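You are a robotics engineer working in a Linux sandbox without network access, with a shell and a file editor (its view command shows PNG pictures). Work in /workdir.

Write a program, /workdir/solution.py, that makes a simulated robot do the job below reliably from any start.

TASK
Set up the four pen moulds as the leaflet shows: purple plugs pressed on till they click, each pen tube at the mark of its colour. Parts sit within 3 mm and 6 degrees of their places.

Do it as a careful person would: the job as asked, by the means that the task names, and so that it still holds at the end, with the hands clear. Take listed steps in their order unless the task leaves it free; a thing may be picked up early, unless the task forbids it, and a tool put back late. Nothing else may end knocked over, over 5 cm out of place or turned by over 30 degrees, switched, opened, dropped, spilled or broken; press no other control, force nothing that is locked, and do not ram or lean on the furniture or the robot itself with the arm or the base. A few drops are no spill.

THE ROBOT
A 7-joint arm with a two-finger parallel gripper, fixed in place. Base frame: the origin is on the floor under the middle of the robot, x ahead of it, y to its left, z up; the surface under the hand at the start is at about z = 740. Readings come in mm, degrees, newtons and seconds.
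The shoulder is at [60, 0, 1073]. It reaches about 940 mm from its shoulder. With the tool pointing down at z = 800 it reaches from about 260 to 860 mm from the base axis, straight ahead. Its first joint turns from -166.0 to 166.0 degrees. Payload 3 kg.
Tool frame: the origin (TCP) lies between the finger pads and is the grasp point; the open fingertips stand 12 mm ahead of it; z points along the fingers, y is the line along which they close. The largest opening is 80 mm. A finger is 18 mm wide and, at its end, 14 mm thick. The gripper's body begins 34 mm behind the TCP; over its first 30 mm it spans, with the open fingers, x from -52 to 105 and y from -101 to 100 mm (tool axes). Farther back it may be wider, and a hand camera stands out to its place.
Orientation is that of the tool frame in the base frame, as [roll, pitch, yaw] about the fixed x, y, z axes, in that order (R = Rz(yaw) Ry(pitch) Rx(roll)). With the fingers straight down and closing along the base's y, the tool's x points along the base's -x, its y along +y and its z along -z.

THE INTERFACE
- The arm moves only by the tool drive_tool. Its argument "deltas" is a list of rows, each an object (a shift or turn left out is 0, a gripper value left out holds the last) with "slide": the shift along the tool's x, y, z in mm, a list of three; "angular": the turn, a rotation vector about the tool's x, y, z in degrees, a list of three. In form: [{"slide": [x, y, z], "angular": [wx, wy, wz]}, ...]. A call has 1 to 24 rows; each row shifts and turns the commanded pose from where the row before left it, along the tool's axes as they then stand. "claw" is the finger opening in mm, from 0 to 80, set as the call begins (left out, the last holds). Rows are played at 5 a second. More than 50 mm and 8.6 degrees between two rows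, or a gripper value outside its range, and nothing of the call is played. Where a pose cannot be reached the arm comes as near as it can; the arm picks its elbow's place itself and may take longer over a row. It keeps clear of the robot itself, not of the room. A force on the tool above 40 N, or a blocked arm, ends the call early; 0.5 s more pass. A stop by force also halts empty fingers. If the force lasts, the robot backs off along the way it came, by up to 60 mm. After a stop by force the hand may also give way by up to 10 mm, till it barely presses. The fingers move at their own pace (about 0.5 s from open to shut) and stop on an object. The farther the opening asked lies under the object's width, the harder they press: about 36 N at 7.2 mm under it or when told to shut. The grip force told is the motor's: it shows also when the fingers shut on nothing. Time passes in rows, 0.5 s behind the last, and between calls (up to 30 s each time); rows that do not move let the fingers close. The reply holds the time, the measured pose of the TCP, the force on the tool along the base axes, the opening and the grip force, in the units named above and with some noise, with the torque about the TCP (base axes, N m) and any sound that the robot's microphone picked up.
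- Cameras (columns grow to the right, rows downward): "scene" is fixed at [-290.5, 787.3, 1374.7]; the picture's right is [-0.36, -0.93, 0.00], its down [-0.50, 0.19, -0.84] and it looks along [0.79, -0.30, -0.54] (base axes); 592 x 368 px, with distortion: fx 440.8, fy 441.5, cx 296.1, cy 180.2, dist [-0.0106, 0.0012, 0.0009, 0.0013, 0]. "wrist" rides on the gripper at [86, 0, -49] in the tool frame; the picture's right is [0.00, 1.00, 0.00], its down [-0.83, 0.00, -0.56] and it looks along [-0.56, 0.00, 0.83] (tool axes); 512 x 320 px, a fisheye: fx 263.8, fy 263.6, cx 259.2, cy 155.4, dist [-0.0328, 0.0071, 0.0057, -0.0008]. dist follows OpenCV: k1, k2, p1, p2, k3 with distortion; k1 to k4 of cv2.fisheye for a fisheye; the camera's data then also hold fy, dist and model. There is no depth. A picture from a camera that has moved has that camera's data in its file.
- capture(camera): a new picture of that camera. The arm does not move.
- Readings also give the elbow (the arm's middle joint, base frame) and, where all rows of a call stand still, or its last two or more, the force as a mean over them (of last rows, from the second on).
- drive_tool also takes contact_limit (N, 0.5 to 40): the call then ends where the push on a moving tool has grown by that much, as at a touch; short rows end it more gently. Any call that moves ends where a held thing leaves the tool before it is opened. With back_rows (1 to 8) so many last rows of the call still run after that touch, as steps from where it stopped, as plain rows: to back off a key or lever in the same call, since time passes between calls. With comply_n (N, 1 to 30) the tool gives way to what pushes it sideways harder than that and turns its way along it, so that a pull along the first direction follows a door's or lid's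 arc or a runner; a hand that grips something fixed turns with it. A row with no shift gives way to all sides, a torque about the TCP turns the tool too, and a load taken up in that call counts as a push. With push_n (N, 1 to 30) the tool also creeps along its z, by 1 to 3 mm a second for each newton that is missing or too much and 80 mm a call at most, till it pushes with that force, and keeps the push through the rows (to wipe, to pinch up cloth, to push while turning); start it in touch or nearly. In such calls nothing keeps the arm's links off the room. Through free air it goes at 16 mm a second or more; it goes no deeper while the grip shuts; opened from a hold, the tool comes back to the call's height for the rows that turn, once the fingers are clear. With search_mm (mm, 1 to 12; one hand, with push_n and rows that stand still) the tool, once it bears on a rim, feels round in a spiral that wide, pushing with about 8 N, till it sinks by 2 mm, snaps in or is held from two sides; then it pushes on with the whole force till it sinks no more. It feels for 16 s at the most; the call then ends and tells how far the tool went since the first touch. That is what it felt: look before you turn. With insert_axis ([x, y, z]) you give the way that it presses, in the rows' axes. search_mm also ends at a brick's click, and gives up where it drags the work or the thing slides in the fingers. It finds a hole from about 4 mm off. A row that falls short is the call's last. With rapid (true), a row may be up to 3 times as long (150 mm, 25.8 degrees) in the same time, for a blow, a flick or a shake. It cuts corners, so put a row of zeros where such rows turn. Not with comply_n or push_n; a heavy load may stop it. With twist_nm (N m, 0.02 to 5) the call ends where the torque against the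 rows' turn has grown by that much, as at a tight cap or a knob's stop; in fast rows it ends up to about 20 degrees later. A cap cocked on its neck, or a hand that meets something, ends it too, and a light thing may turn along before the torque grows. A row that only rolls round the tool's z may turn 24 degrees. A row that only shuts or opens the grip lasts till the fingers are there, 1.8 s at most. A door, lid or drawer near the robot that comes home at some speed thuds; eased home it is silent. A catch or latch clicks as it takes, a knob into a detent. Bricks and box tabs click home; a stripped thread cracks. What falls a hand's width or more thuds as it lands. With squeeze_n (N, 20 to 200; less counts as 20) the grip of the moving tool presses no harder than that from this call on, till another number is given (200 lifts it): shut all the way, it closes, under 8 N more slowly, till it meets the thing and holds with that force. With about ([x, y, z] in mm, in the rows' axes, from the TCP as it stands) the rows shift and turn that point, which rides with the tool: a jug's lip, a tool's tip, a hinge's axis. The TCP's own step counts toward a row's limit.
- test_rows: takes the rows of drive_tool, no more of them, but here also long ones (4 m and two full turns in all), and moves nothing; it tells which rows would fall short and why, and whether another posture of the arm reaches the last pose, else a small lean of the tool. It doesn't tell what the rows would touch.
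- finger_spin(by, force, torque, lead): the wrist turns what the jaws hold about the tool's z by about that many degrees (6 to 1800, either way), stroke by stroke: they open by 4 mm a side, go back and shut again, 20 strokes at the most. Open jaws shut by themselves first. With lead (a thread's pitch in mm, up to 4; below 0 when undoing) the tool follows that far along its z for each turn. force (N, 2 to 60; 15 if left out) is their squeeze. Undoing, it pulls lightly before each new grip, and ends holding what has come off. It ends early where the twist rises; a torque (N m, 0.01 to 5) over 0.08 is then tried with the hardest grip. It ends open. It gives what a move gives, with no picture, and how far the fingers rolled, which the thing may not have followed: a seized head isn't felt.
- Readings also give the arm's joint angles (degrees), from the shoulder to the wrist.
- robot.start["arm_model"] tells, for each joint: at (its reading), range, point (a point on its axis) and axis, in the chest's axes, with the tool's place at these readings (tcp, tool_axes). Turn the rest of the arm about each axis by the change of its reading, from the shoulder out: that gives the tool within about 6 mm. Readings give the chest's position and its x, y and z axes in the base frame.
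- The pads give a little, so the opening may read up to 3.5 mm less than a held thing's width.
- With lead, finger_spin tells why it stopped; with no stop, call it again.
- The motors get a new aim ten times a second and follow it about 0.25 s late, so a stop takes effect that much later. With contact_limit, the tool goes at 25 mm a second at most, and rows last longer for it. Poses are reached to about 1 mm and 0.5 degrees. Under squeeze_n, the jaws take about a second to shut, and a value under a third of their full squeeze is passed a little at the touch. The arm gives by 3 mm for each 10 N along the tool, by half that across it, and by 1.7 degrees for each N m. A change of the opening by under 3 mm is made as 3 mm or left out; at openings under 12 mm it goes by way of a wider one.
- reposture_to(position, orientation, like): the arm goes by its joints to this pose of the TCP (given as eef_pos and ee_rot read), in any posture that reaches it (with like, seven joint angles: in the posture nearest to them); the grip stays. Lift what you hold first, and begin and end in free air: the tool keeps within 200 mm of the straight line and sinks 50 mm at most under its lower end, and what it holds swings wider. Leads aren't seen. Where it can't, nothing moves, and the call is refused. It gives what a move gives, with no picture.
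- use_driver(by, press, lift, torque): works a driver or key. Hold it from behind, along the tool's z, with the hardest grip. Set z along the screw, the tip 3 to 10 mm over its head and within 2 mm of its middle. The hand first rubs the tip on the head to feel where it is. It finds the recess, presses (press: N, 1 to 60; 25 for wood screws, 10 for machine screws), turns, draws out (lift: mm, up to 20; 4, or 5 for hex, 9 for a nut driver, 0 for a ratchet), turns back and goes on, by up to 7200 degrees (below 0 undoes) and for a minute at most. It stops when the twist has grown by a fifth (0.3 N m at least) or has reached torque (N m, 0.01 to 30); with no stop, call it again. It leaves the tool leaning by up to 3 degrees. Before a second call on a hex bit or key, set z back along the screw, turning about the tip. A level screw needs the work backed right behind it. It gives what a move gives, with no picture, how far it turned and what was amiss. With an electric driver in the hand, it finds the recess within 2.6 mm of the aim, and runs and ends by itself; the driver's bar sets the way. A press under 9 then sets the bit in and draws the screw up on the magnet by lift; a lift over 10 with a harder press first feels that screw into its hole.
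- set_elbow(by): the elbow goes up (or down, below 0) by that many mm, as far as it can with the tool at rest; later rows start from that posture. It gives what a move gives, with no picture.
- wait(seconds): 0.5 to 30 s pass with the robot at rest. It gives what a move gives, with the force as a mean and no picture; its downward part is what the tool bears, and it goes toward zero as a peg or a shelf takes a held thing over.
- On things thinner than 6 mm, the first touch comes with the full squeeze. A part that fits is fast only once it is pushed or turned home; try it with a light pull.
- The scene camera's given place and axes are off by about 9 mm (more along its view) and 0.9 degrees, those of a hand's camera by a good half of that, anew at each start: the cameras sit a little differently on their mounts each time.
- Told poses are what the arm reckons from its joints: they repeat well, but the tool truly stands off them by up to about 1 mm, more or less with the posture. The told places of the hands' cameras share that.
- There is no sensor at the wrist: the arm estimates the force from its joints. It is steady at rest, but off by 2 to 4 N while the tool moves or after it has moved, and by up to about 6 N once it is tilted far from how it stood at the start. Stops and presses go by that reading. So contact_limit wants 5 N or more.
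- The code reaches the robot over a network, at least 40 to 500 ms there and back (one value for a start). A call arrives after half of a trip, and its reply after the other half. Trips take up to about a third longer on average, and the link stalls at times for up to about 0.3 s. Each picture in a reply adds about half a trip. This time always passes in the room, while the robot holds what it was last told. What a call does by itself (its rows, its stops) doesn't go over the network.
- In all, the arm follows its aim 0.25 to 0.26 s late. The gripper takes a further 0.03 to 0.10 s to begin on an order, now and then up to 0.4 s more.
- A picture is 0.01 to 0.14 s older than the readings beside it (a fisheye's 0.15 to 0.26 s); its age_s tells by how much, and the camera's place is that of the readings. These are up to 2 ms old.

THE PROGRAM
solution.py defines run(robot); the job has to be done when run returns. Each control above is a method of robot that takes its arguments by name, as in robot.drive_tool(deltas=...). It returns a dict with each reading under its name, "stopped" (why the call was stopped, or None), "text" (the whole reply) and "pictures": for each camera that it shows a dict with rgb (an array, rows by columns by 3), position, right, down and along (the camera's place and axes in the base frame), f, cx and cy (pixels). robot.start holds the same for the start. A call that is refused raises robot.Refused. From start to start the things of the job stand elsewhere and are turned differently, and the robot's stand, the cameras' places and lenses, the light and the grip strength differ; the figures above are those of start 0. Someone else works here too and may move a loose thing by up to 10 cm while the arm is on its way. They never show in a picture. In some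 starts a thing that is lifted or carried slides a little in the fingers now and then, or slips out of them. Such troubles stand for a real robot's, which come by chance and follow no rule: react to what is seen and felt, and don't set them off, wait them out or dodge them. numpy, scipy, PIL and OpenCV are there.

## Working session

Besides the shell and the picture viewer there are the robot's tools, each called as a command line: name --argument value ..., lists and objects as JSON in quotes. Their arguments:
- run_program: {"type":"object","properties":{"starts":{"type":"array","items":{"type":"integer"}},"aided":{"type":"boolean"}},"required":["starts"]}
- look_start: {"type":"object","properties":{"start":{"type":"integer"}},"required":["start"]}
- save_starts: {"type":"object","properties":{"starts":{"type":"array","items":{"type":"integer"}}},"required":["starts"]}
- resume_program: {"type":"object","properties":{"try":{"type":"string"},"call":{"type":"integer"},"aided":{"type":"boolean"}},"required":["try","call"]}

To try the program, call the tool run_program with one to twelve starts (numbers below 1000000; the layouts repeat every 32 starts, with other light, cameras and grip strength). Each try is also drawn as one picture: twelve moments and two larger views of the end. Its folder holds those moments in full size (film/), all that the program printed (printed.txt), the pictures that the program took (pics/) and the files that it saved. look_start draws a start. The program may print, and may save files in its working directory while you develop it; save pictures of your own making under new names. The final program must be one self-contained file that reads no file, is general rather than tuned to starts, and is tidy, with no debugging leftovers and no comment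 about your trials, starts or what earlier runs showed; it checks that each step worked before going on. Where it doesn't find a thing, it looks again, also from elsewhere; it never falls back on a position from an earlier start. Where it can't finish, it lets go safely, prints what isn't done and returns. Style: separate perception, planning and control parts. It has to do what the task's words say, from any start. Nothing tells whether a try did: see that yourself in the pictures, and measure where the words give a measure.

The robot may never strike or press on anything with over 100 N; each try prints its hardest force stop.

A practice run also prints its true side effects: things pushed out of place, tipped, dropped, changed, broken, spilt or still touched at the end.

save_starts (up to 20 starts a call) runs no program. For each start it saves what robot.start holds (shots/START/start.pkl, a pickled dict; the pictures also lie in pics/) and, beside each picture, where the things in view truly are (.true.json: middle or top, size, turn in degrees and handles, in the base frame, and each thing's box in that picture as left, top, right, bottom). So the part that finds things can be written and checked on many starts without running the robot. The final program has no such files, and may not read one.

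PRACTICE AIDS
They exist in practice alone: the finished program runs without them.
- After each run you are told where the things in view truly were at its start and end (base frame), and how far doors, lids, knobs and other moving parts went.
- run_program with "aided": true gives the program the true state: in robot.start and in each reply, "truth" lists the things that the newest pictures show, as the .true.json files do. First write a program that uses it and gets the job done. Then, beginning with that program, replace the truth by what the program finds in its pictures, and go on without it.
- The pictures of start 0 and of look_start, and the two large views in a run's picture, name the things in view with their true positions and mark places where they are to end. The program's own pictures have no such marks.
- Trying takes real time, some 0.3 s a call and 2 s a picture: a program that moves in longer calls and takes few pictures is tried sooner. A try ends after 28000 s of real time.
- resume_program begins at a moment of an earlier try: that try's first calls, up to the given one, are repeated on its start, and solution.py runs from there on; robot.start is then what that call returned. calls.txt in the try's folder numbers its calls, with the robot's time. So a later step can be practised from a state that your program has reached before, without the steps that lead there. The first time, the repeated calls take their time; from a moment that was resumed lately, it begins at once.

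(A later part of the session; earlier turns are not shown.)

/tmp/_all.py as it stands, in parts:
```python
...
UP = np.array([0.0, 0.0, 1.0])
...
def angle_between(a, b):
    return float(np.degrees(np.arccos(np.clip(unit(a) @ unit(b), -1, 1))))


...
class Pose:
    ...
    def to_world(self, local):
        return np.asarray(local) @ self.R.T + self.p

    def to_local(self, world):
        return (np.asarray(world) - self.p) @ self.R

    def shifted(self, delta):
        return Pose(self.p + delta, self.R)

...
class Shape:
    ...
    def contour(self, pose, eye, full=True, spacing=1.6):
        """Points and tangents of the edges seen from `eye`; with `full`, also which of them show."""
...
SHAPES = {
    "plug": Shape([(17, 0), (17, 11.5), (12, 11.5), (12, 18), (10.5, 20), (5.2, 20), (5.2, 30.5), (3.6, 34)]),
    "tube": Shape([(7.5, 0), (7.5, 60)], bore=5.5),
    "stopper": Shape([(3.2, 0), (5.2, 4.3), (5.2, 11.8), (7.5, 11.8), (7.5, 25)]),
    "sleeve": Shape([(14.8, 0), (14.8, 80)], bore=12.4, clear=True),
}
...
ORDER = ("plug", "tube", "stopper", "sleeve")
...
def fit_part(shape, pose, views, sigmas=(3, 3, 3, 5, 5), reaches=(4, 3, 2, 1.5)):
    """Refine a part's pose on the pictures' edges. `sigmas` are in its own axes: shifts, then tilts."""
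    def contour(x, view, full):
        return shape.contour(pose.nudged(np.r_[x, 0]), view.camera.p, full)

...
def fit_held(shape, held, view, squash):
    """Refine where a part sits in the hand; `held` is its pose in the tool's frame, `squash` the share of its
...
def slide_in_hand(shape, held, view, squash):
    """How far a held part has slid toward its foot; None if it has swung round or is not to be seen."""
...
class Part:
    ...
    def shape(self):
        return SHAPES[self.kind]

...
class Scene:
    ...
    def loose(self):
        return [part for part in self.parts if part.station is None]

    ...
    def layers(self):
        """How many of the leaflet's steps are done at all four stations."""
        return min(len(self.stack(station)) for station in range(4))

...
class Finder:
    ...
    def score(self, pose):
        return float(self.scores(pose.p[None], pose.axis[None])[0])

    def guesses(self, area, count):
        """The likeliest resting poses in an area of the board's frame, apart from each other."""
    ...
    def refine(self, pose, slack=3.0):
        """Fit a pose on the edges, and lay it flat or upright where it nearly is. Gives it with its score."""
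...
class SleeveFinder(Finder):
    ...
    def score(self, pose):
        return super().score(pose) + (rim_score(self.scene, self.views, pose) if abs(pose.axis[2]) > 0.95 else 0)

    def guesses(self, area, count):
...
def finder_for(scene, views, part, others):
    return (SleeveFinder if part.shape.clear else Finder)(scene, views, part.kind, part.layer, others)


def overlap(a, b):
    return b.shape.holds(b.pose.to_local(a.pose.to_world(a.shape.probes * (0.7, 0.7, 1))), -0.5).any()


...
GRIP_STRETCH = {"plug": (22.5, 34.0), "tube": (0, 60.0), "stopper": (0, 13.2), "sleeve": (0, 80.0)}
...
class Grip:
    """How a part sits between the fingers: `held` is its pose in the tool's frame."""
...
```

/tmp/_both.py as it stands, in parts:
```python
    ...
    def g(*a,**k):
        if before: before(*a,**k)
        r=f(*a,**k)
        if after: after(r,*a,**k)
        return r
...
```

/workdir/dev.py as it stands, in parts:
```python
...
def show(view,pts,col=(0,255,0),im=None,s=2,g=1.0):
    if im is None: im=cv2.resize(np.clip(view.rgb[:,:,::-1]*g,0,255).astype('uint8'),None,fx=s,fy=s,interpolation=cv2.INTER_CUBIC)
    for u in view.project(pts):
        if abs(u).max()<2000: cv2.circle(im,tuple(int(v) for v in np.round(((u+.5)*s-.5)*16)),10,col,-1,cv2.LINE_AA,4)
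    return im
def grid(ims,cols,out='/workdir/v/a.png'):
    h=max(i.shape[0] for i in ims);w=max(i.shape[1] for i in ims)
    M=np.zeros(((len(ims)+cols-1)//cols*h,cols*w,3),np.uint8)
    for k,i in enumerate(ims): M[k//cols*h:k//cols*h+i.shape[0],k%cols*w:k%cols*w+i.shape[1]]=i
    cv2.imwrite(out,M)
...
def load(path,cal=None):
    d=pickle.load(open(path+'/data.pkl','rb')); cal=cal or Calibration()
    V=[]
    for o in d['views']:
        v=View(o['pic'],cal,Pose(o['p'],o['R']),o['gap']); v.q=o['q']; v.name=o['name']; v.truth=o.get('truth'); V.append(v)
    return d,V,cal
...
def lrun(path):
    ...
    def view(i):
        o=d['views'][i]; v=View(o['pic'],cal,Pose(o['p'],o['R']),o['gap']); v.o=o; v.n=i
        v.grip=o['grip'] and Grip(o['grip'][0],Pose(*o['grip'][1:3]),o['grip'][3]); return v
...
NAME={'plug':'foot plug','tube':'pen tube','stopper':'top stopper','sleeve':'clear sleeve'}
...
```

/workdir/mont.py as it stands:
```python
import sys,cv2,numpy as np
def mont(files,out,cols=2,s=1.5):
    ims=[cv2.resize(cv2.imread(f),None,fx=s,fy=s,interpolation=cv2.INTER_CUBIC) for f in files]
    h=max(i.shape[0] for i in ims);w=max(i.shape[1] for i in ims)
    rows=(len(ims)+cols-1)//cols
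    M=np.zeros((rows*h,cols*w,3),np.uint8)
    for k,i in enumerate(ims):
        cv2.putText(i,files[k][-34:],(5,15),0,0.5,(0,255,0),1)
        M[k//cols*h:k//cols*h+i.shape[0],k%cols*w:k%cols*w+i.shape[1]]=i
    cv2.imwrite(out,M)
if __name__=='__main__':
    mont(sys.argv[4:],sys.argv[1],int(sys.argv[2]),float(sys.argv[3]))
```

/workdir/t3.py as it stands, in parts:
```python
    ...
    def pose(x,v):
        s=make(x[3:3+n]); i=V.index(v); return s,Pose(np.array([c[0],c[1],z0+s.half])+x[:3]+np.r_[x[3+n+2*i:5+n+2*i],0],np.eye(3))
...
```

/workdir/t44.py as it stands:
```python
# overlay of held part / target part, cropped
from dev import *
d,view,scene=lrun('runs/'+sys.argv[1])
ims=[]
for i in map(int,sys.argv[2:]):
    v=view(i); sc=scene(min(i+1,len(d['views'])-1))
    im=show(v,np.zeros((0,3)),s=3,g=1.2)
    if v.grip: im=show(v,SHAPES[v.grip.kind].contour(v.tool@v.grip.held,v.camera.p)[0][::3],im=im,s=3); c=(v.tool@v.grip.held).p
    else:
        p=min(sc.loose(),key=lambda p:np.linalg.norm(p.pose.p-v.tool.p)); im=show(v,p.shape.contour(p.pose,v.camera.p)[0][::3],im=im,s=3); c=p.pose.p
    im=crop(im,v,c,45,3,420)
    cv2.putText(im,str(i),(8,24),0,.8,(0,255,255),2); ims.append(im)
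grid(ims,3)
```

```bash
cd /workdir; cat > t45.py <<'E'
# per grip: kind, slant, ahead, gap
from dev import *
import collections
rows=collections.defaultdict(list)
for r in sorted(glob.glob('runs/0[12][038]_start*')):
    if r<'runs/018': continue
    d=pickle.load(open(r+'/data.pkl','rb')); V=d['views']
    for i,o in enumerate(V):
        if o['name']=='watch_hold' and V[i-1]['name']!='watch_hold':
            k,p,R,w=o['grip']; g=Grip(k,Pose(p,R),w)
            if abs(g.slant)>40:
                S=SHAPES[k]; line=g.held.to_world(np.outer(S.half-np.arange(*GRIP_STRETCH[k],0.5),UP)); m=abs(line[:,0])<9
                e=[o['R'].T@(np.array(t['centre'])-o['p'])-p for t in o['truth'] or [] if t['name']==NAME[k]]
                e=min(e,key=np.linalg.norm) if e else np.zeros(3)
                rows[k].append((line[m,2].min(),line[m,2].max(),g.slant,o['gap'],r[5:],i,e.round(1)))
for k in rows:
    print(k)
    for x in sorted(rows[k],key=lambda x:x[0]): print('  z %.1f..%.1f slant %d gap %.1f %s v%d %s'%x)
E
python3 t45.py
```

```text
tube
  z 2.8..20.5 slant -44 gap 14.4 023_start27 v77 [-0.5  1.3  0.5]
  z 4.8..18.2 slant -52 gap 14.5 018_start7 v85 [-0.7 -0.1  1.1]
  z 5.2..19.0 slant -52 gap 14.3 023_start10 v82 [ 0.1  0.2 -1.9]
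  z 5.4..15.3 slant -60 gap 14.4 023_start26 v67 [-0.  -0.2  0.4]
  z 5.4..10.0 slant 74 gap 14.2 023_start23 v68 [ 0.4  0.1 -0.2]
  z 5.4..15.4 slant -59 gap 14.6 023_start22 v69 [2.4 0.7 0.7]
  z 5.4..15.4 slant -59 gap 14.6 023_start22 v74 [2.2 0.9 0.8]
  z 5.4..15.8 slant -59 gap 14.3 020_start20 v59 [-0.9  0.1  0.5]
  z 5.4..10.1 slant 75 gap 14.3 023_start21 v64 [-1.   0.2  0.1]
  z 5.5..18.9 slant -52 gap 14.3 020_start10 v82 [-0.5  0.2 -0.4]
  z 5.5..19.0 slant -52 gap 14.2 023_start23 v54 [ 2.7 -0.2  1.7]
  z 5.6..12.9 slant -67 gap 14.3 020_start14 v59 [-1.4 -0.2  0.8]
  z 6.0..10.8 slant 74 gap 14.4 018_start11 v64 [ 1.7  0.7 -1.6]
  z 6.1..8.6 slant 82 gap 14.4 020_start2 v59 [0.4 0.4 1.1]
  z 6.4..8.7 slant 82 gap 14.3 023_start31 v59 [ 0.9  0.1 -0.5]
  z 6.6..16.5 slant -60 gap 14.4 023_start28 v86 [ 1.2 -0.2  0.8]
sleeve
  z -5.6..10.7 slant -45 gap 29.1 023_start22 v137 [ 0.4  0.3 -0.5]
  z -5.6..7.8 slant -52 gap 28.9 023_start26 v144 [-0.8 -0.3  0.7]
  z -5.5..10.8 slant -45 gap 28.6 023_start22 v130 [-0.5  0.4 -0.1]
  z -5.1..10.1 slant -45 gap 28.8 023_start27 v139 [-1.  -1.1 -0.1]
  z -4.6..9.1 slant -52 gap 28.3 018_start5 v105 [ 0.6  0.2 -0.9]
  z -4.4..9.1 slant -52 gap 28.3 023_start31 v107 [-0.3 -0.3  0.5]
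  z -4.3..8.8 slant -52 gap 28.3 018_start11 v120 [-0.1  0.4  0.2]
  z -4.2..9.3 slant -52 gap 28.5 020_start10 v138 [-0.3 -0.6  0.1]
  z -4.1..8.6 slant -52 gap 28.2 023_start21 v141 [ 0.4  0.2 -0.3]
  z -4.0..8.7 slant -52 gap 28.2 020_start13 v147 [-0.1 -0.1  0.6]
  z -4.0..9.5 slant -52 gap 28.6 020_start12 v109 [ 0.6 -0.8  1. ]
  z -3.9..9.2 slant -52 gap 28.6 020_start12 v114 [-0.1  0.2  1.4]
  z -3.8..9.0 slant -52 gap 28.2 023_start13 v144 [-0.1  0.4  0.3]
  z -3.8..9.3 slant -52 gap 28.2 023_start23 v134 [0.2 0.6 0.9]
  z -3.7..9.1 slant -52 gap 28.1 020_start14 v116 [-0.8  0.1 -0.1]
  z -3.5..9.5 slant -52 gap 28.4 020_start17 v105 [ 0.2 -0.1 -0. ]
  z -3.4..10.1 slant -52 gap 28.2 018_start4 v106 [0.8 0.1 0.3]
  z -2.1..8.1 slant -60 gap 28.4 018_start7 v147 [-0.5 -1.3  1.1]
  z -2.0..8.3 slant -59 gap 29.0 020_start1 v105 [ 0.2 -0.  -0.1]
  z -0.6..6.7 slant -67 gap 28.1 018_start7 v137 [-0.2 -0.4  0.8]
  z -0.4..4.4 slant 75 gap 28.4 020_start15 v126 [-0.6  0.   0. ]
  z -0.3..7.1 slant -67 gap 28.0 023_start27 v144 [ 0.  -0.5 -0.8]
  z 0.4..5.0 slant -75 gap 28.1 018_start11 v113 [ 0.5 -0.8 -1.9]
  z 0.6..5.3 slant 74 gap 28.1 020_start16 v120 [0.1 0.5 0.7]
  z 1.6..3.9 slant 82 gap 28.0 023_start31 v102 [-0.7 -0.3  1.6]
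  z 2.0..7.2 slant -67 gap 27.8 020_start10 v148 [-0.7 -0.   1. ]
  z 3.8..17.1 slant -52 gap 28.5 023_start10 v147 [-0.5 -0.2  0.1]
  z 4.9..18.3 slant -52 gap 28.1 018_start3 v133 [ 1.2 -0.2 -0.6]
  z 4.9..15.2 slant -59 gap 28.6 018_start3 v138 [-0.9  0.1  0.9]
  z 5.0..15.2 slant -60 gap 27.8 023_start10 v152 [-1.6  0.   1.1]
  z 5.5..19.2 slant -52 gap 28.1 020_start16 v113 [0.2 0.1 0.6]
stopper
  z 3.8..11.5 slant 45 gap 13.1 020_start1 v82 [-0.1  0.2  0.2]
  z 5.4..5.5 slant 89 gap 13.0 023_start28 v112 [ 0.5 -0.7  0.5]
  z 5.8..7.6 slant 82 gap 13.1 018_start5 v82 [-0.5 -0.7  0.2]
  z 6.7..11.7 slant -67 gap 12.8 023_start21 v101 [-0.1  0.1  0.5]
  z 6.8..10.2 slant -74 gap 12.9 020_start9 v88 [-1.4  0.5  0.6]
  z 6.9..11.9 slant 67 gap 12.8 023_start27 v97 [ 0.3  0.7 -0.1]
  z 6.9..10.2 slant 75 gap 13.0 023_start21 v89 [ 0.6 -0.6  0.1]
  z 6.9..11.9 slant -67 gap 12.9 020_start13 v90 [-1.   0.6  0.9]
  z 7.0..13.5 slant -59 gap 12.4 023_start10 v122 [0.3 0.  0.6]
  z 7.0..10.5 slant 74 gap 13.0 020_start2 v86 [ 0.5 -0.4  0.9]
  z 7.1..12.1 slant -67 gap 12.9 023_start13 v119 [-0.9 -0.   0.5]
  z 7.2..12.2 slant 67 gap 12.9 020_start12 v82 [ 1.  -0.4  0.6]
  z 7.3..12.2 slant -67 gap 12.9 020_start13 v117 [-1.1  0.1  0. ]
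  z 7.3..10.6 slant 75 gap 12.9 023_start29 v95 [-1.5 -0.7  1.2]
  z 7.3..12.3 slant -67 gap 12.8 023_start27 v90 [ 1.  -0.2 -0.5]
  z 7.3..12.3 slant -67 gap 12.9 020_start12 v89 [-1.4 -0.1  0.3]
  z 7.3..12.3 slant -67 gap 12.7 020_start10 v105 [1.1 0.3 0.6]
  z 7.4..10.8 slant 74 gap 12.8 020_start18 v82 [0.4 0.5 2.4]
  z 7.4..12.4 slant -67 gap 12.7 023_start10 v102 [-1.   0.3 -0.5]
  z 7.5..10.8 slant -75 gap 13.0 020_start2 v77 [-1.8  0.3  0.3]
  z 7.6..12.6 slant -67 gap 12.9 023_start13 v97 [-0.6  0.   0.1]
  z 7.7..12.8 slant -67 gap 12.9 018_start6 v92 [ 2.3 -0.3  1. ]
  z 7.8..12.7 slant 67 gap 12.9 023_start29 v87 [-0.1 -0.9  0.2]
  z 11.4..11.4 slant 90 gap 10.6 023_start29 v100 [-1.4 -0.3  5. ]
  z 11.9..12.0 slant 90 gap 12.5 018_start6 v77 [ 0.7 -0.2  2.1]
```

```bash
cd /workdir; cat > t46.py <<'E'
from dev import *
for a in '018_start4:73 020_start12:72 020_start12:82 020_start12:83 023_start23:87 023_start29:88 023_start29:89 023_start29:100 023_start29:101 018_start6:77 018_start3:72 020_start9:79'.split():
    r,i=a.split(':'); d,view,scene=lrun('runs/'+r); v=view(int(i)); g=v.grip; S=SHAPES[g.kind]
    sq=v.gap/g.width if v.gap<0.8*g.width else 1.0
    p,f=fit_held(S,g.held,v,sq)
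    print(a,'slant %d'%g.slant,'sup %.2f n %d'%(f.support,f.count),f.x,'alts',np.array([fit_held(S,g.held.shifted(-s*g.held.axis),v,sq)[1].support for s in (3,6,9,12)]),slide_in_hand(S,g.held,v,sq))
E
python3 t46.py
```

```text
018_start4:73 slant 0 sup 0.49 n 28 [ 0.38  0.16  1.38 -0.1  -0.18] alts [0.54 0.37 0.32 0.32] None
020_start12:72 slant 0 sup 0.49 n 27 [ 0.    0.16 -0.09 -0.1   0.06] alts [0.48 0.37 0.35 0.29] None
020_start12:82 slant 67 sup 0.97 n 36 [-1.94 -0.07 -4.56  4.91 -0.23] alts [0.85 0.85 0.85 0.88] None
020_start12:83 slant 67 sup 0.84 n 43 [-1.7   0.04 -3.64  5.24 -0.14] alts [0.59 0.46 0.5  0.63] None
023_start23:87 slant 0 sup 0.50 n 28 [-0.72  0.13  0.16  1.21 -0.16] alts [0.5  0.28 0.3  0.39] None
023_start29:88 slant 67 sup 0.43 n 16 [-0.12  0.09  0.23 -0.13  0.01] alts [0.24 0.46 0.44 0.37] None
023_start29:89 slant 67 sup 0.43 n 16 [-0.45  0.04 -0.04  0.28 -0.02] alts [0.43 0.55 0.59 0.31] None
023_start29:100 slant 90 sup 0.65 n 26 [-0.96  0.09  1.98  1.42  0.03] alts [0.61 0.15 0.15 0.21] -2.7738562866507537
023_start29:101 slant 90 sup 0.72 n 26 [-0.09  0.13  0.04  0.78  0.14] alts [0.75 0.32 0.22 0.28] 0.0
018_start6:77 slant 90 sup 0.90 n 26 [-0.76  0.1   0.58  1.15 -0.21] alts [0.91 0.16 0.21 0.25] 0.0
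018_start3:72 slant 0 sup 0.74 n 29 [-0.89  0.17 -1.38  0.97 -0.09] alts [0.71 0.91 0.07 0.2 ] 0.0
020_start9:79 slant -15 sup 0.89 n 39 [ 0.48  0.43 -2.23 -0.56  0.07] alts [0.87 0.48 0.46 0.31] 0.0
```

```bash
cd /workdir; cat > t47.py <<'E'
# score of the found pose in the last pick view alone, against truth
from dev import *
import re
out=[]
for r in sorted(glob.glob('runs/0[12][038]_start*')):
    if r<'runs/018': continue
    d,view,scene=lrun(r); V=d['views']
    for i,o in enumerate(V[:-1]):
        if o['name']=='take' and V[i-1]['name']=='take' and V[i+1]['name']!='take' or o['name']=='take' and V[i-1]['name']=='take' and V[i-2]['name']!='take':
            sc=scene(i); L=sc.loose()
            if not L: continue
            kind=ORDER[sc.layers()]
            part=min([p for p in L if p.kind==kind],key=lambda p:np.linalg.norm((p.pose.p-o['p'])[:2]))
            a,b=view(i-1),view(i); others=[p for p in sc.parts if p is not part]
            f=finder_for(sc,[a,b],part,others); pose,s=f.refine(part.pose)
            s1=finder_for(sc,[b],part,others).score(pose); s0=finder_for(sc,[a],part,others).score(pose)
            fit=fit_part(part.shape,pose,[b],(.5,.5,.5,1,1),(2,1.5))[1]
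            e=min([np.linalg.norm(pose.p-t['centre']) for t in o['truth'] or [] if t['name']==NAME[kind]] or [99])
            out.append((kind,e>8,s,s0,s1,fit.support,r[5:],i,e,part.tilt))
pickle.dump(out,open('/tmp/last.pkl','wb'))
for k in ORDER:
    for bad in (False,True):
        X=sorted([x for x in out if x[0]==k and x[1]==bad],key=lambda x:x[4]*(0.4+x[5]))
        print(k,'bad' if bad else 'good',len(X))
        for x in X[:(12 if bad else 4)]: print('   both %.2f first %.2f last %.2f sup %.2f %s v%d err %.0f tilt %d'%x[2:])
E
time python3 t47.py
```

```text
plug good 100
   both 0.62 first 0.60 last 0.58 sup 0.87 018_start7 v46 err 1 tilt 32
   both 0.71 first 0.60 last 0.60 sup 0.99 018_start7 v40 err 1 tilt 33
   both 0.95 first 0.68 last 0.90 sup 0.82 023_start26 v30 err 0 tilt 0
   both 0.98 first 0.71 last 0.93 sup 0.78 020_start10 v27 err 1 tilt 0
plug bad 32
   both 0.28 first 0.68 last 0.00 sup 0.08 018_start11 v30 err 64 tilt 0
   both 0.00 first 0.00 last 0.00 sup 0.16 018_start7 v56 err 61 tilt 32
   both 0.33 first 0.71 last 0.00 sup 0.33 020_start16 v43 err 59 tilt 0
   both 0.31 first 0.72 last 0.00 sup 0.15 023_start13 v25 err 64 tilt 0
   both 0.30 first 0.70 last 0.00 sup 0.17 023_start22 v35 err 91 tilt 0
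   both 0.31 first 0.71 last 0.00 sup 0.15 023_start27 v35 err 76 tilt 0
   both 0.22 first 0.71 last 0.11 sup 0.23 020_start10 v20 err 30 tilt 0
   both 1.00 first 0.71 last 0.94 sup 0.84 018_start4 v30 err 68 tilt 0
   both 1.03 first 0.74 last 0.93 sup 0.86 018_start5 v30 err 58 tilt 0
   both 1.06 first 0.72 last 0.94 sup 0.86 023_start24 v25 err 109 tilt 0
   both 1.03 first 0.71 last 0.94 sup 0.86 023_start23 v35 err 173 tilt 0
   both 1.02 first 0.71 last 0.94 sup 0.87 020_start10 v32 err 98 tilt 0
tube good 129
   both 0.88 first 0.86 last 0.92 sup 0.49 023_start23 v67 err 3 tilt 89
   both 0.67 first 0.44 last 0.86 sup 0.57 023_start24 v66 err 1 tilt 0
   both 0.87 first 0.93 last 0.94 sup 0.50 018_start7 v84 err 1 tilt 89
   both 0.50 first 0.06 last 0.69 sup 0.84 023_start22 v53 err 1 tilt 0
tube bad 2
   both 0.34 first 0.78 last 0.63 sup 0.40 023_start10 v68 err 21 tilt 0
   both 0.37 first 0.78 last 0.65 sup 0.49 023_start28 v76 err 24 tilt 0
stopper good 149
   both 0.54 first 0.86 last 0.03 sup 0.85 020_start13 v101 err 2 tilt 90
   both 0.33 first 0.76 last 0.05 sup 0.79 023_start27 v111 err 2 tilt 0
   both 0.56 first 0.86 last 0.07 sup 0.86 020_start13 v106 err 2 tilt 90
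   both 0.59 first 0.78 last 0.10 sup 0.74 020_start15 v97 err 2 tilt 0
stopper bad 3
   both 0.37 first 0.87 last 0.00 sup 0.12 020_start2 v71 err 75 tilt 0
   both 0.43 first 0.93 last 0.00 sup 0.18 023_start29 v81 err 58 tilt 0
   both 0.38 first 0.84 last 0.01 sup 0.29 023_start21 v78 err 57 tilt 0
sleeve good 118
   both 0.49 first 0.57 last 0.47 sup 0.50 018_start3 v132 err 1 tilt 89
   both 0.58 first 0.68 last 0.54 sup 0.50 023_start27 v138 err 1 tilt 89
   both 0.58 first 0.68 last 0.53 sup 0.54 023_start22 v136 err 1 tilt 89
   both 0.61 first 0.75 last 0.64 sup 0.40 020_start14 v115 err 1 tilt 89
sleeve bad 0
real	2m51.360s
user	2m51.008s
sys	0m2.499s
```

```bash
cd /workdir; grep -B3 -A9 "again v68 " runs/023_start10/log.txt | grep -v "posture\|settle" | cut -c1-150; echo; grep -B3 -A9 "again v76 " runs/023_start28/log.txt | grep -v "posture\|settle"| cut -c1-150;  echo; grep -B8 -A7 "no stopper could" runs/023_start26/log.txt | grep -v "posture\|settle"| cut -c1-150; python3 t44.py 023_start28 75 76 77;  cp v/a.png v/b.png;  python3 t44.py 020_start13 100 101 106; python3 mont.py v/c.png 1 1 v/a.png v/b.png
```

```text
  475 c299 TASK yellow tube tilt 89 at [-154.  241.] r560 -> 1 slant -52 lean 37/52 cost 0.0+0.3+1.5 open 25
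  488 c305    again v66 yellow tube 0.53 [ 6.5 11.5 22.6] tilt 0 err [ 6.2 11.4 21.1] tilt 90
  488 c305 TASK yellow tube tilt 0 at [-142.  245.] r573 -> 1 slant 15 lean 15/14 cost 0.0+0.2+0.1 open 25
  500 c312    again v68 yellow tube 0.56 [ -5.8 -10.4 -23.9] tilt 97 err [ 0.3  1.  -2.9] tilt 90
  500 c312 TASK None
  548 c346    base v79 [-0.3  0.  -0.2  0.9  0.   0.2] 0.91 1207
  548 c346 STOCK v79 tu0.87 st1.16 st1.05 st0.74 st0.71 sl1.18 sl0.81 sl0.67 sl0.66
  548 c346 TROUBLE no tube could be taken
  548 c346 TASK yellow tube tilt 89 at [-155.  241.] r559 -> 1 slant -52 lean 37/53 cost 0.0+0.8+1.6 open 25
  568 c352    again v81 yellow tube 0.92 [-0.1  0.2 -0.1] tilt 90 err [-0.7 -0.3 -1.4] tilt 90
  572 c354    feel [ 0.1 -0.4  0.4] F [ 1.1 -0.9  2.5] ang 0.3
  574 c355    gap 14.5

  531 c319 TASK blue tube tilt 89 at [19. 67.] r624 -> 3 slant -52 lean 37/52 cost 0.0+0.3+0.6 open 25
  543 c325    again v74 blue tube 0.65 [11.8  4.4 22.3] tilt 0 err [10.5  5.1 21.2] tilt 90
  543 c325 TASK blue tube tilt 0 at [30. 72.] r636 -> 3 slant 15 lean 15/14 cost 0.0+0.2+0.0 open 25
  555 c332    again v76 blue tube 0.58 [ 0.1  0.1 -0. ] tilt 0 err [10.6  5.2 21.2] tilt 90
  562 c335    feel [-0.5  0.5 -0.6] F [0.1 1.9 1.9] ang 0.3
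  563 c336    gap 0.0
  565 c337 TROUBLE the fingers have missed the blue tube
  578 c347    again v79 blue tube 0.92 [ -9.5  -4.2 -22.4] tilt 90 err [ 1.2  1.  -1.3] tilt 90
  578 c347 TASK blue tube tilt 89 at [21. 68.] r626 -> 3 slant -52 lean 37/52 cost 0.0+0.3+0.6 open 25
  591 c353    again v81 blue tube 0.64 [ 8.5  3.7 22.5] tilt 0 err [ 9.7  4.7 21.3] tilt 90
  591 c353 TASK blue tube tilt 0 at [30. 71.] r635 -> 3 slant 15 lean 15/14 cost 0.0+0.3+0.0 open 25
  604 c360    again v83 blue tube 0.81 [ -8.5  -3.4 -22.6] tilt 90 err [ 1.1  1.3 -1.3] tilt 90

  838 c462    base v101 [ 0.1 -0.4  0.   0.   0.  -0. ] 0.95 107
  839 c463    feel [-0.2 -0.5  0.4] F [ 2.  -1.8  1.7] ang 0.3
  842 c465    feel [-0.4 -0.1  0.3] F [ 1.1 -0.1  2.6] ang 0.3
  847 c469    height v102 stopper 2 -0.2 1
  847 c469 TASK None
  898 c502    base v113 [ 0.2  0.5  0.  -0.4 -0.  -0. ] 0.86 896
  898 c502 STOCK v113 st0.68 sl1.09 sl1.07 sl0.75 sl0.72
  898 c502 TROUBLE no stopper could be taken
  898 c502 TASK stopper tilt 0 at [ 79. -79.] r707 -> 3 slant 0 lean 0/1 cost 0.1+0.0+0.2 open 25
  916 c508    again v115 stopper 1.05 [-0.5  0.1 -0.1] tilt 0 err [-0.7 -0.9  0.3] tilt 0
  921 c511    feel [-0.1  0.4 -0. ] F [ 2.  -1.4  0.3] ang 0.2
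  923 c512    gap 12.9
  926 c513    stopped: stopped in row 9: the held thing left the tool; the commanded pose is now the measured one [2.5, -0.4, 0.2] 0.0
  926 c513     heard: thud [2.5, -0.4, 0.2]
```

View /workdir/v/c.png

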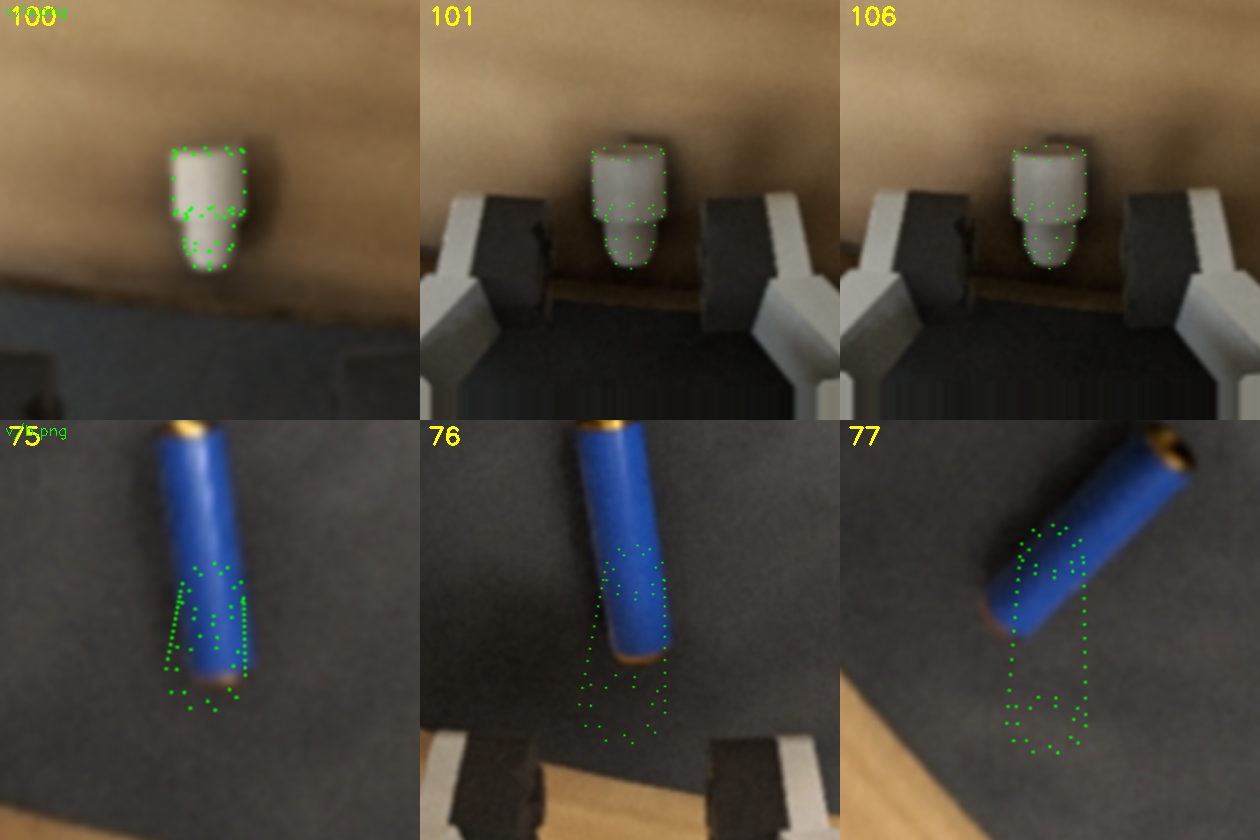

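```bash
cd /workdir; cat > t48.py <<'E'
from dev import *
for a in sys.argv[1:]:
    r,i=a.split(':'); i=int(i); d,view,scene=lrun('runs/'+r); sc=scene(i); V=[view(i-1),view(i)]
    kind=ORDER[sc.layers()]; part=min([p for p in sc.loose() if p.kind==kind],key=lambda p:np.linalg.norm((p.pose.p-V[1].tool.p)[:2]))
    others=[p for p in sc.parts if p is not part]; f=finder_for(sc,V,part,others); m=sc.board.to_local(part.pose.p)[:2]
    T=min([t for t in V[1].o['truth'] if t['name']==NAME[kind]],key=lambda t:np.linalg.norm(t['centre']-part.pose.p)); print(a,T['centre'],T['tilt'])
    for g in [part.pose]+f.guesses((m-20,m+20),2):
        p,s=f.refine(g); print('  ',g.p-T['centre'],'tilt %d'%angle_between(g.axis,UP),'%.2f'%f.score(g),'->',p.p-T['centre'],'tilt %.1f'%angle_between(p.axis,UP),'raw %.2f total %.2f'%(f.score(p),s),any(overlap(Part(kind,p),b) for b in others))
    q,fit=fit_part(part.shape,part.pose,V,(3,3,3,6,6),(6,4,3,2)); print('   free fit',q.p-T['centre'],angle_between(q.axis,UP),fit.support,fit.spread)
    ims=[show(v,part.shape.contour(part.pose,v.camera.p)[0][::2],s=1.5) for v in V]; ims=[show(v,part.shape.contour(q,v.camera.p)[0][::2],(0,0,255),im,s=1.5) for v,im in zip(V,ims)]
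    grid(ims,2,'v/%s.png'%r[4:])
E
python3 t48.py 023_start28:74 023_start10:66; python3 mont.py v/c.png 1 1 v/start28.png v/start10.png
```

```text
023_start28:74 [621.0, 74.0, 760.0] 90
   [-1.24  0.64 -1.1 ] tilt 89 0.78 -> [-1.04  0.2  -3.36] tilt 94.2 raw 0.79 total 0.52 False
   [-0.24  1.64 21.3 ] tilt 0 0.70 -> [ 1.34  1.28 21.29] tilt 0.0 raw 0.68 total 0.62 False
   [ 8.77  4.62 21.3 ] tilt 0 0.70 -> [10.54  5.07 21.18] tilt 0.0 raw 0.71 total 0.65 False
   [-0.24  1.64 -1.2 ] tilt 89 0.65 -> [-1.04  0.26 -5.41] tilt 78.0 raw 0.80 total 0.50 False
   [14.77  4.61 -1.2 ] tilt 89 0.59 -> [14.53  6.24 -1.16] tilt 90.0 raw 0.59 total 0.50 False
   [-21.25  -4.32  -1.2 ] tilt 89 0.33 -> [-22.01  -5.73  -1.22] tilt 90.0 raw 0.34 total 0.24 False
   free fit [-1.04  0.19 -3.42] 94.06535825300104 0.7186121940612793 [0.46 0.07 0.07 0.22 0.79]
023_start10:66 [320.0, 460.0, 748.0] 90
   [-0.34 -0.17 -1.48] tilt 89 0.76 -> [-0.76 -0.9  -3.74] tilt 84.7 raw 0.69 total 0.48 False
   [ 3.9   9.73 21.16] tilt 0 0.79 -> [ 6.15 11.36 21.09] tilt 0.0 raw 0.72 total 0.53 False
   [-2.47 -0.87 -1.34] tilt 89 0.80 -> [-0.76 -0.91 -3.72] tilt 95.3 raw 0.69 total 0.47 False
   [ 8.14 18.22 21.16] tilt 0 0.72 -> [10.3  20.72 16.32] tilt 4.0 raw 0.66 total 0.28 False
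   [ 3.9   9.73 -1.34] tilt 89 0.62 -> [ 5.01  9.   -3.6 ] tilt 94.5 raw 0.56 total 0.29 False
   [ -6.71 -22.09  21.16] tilt 0 0.32 -> [ -6.52 -19.81  21.15] tilt 0.0 raw 0.19 total 0.17 False
   free fit [-0.6  -0.5  -1.11] 86.80368217267164 0.7510082721710205 [0.57 0.06 0.09 0.21 1.25]
```

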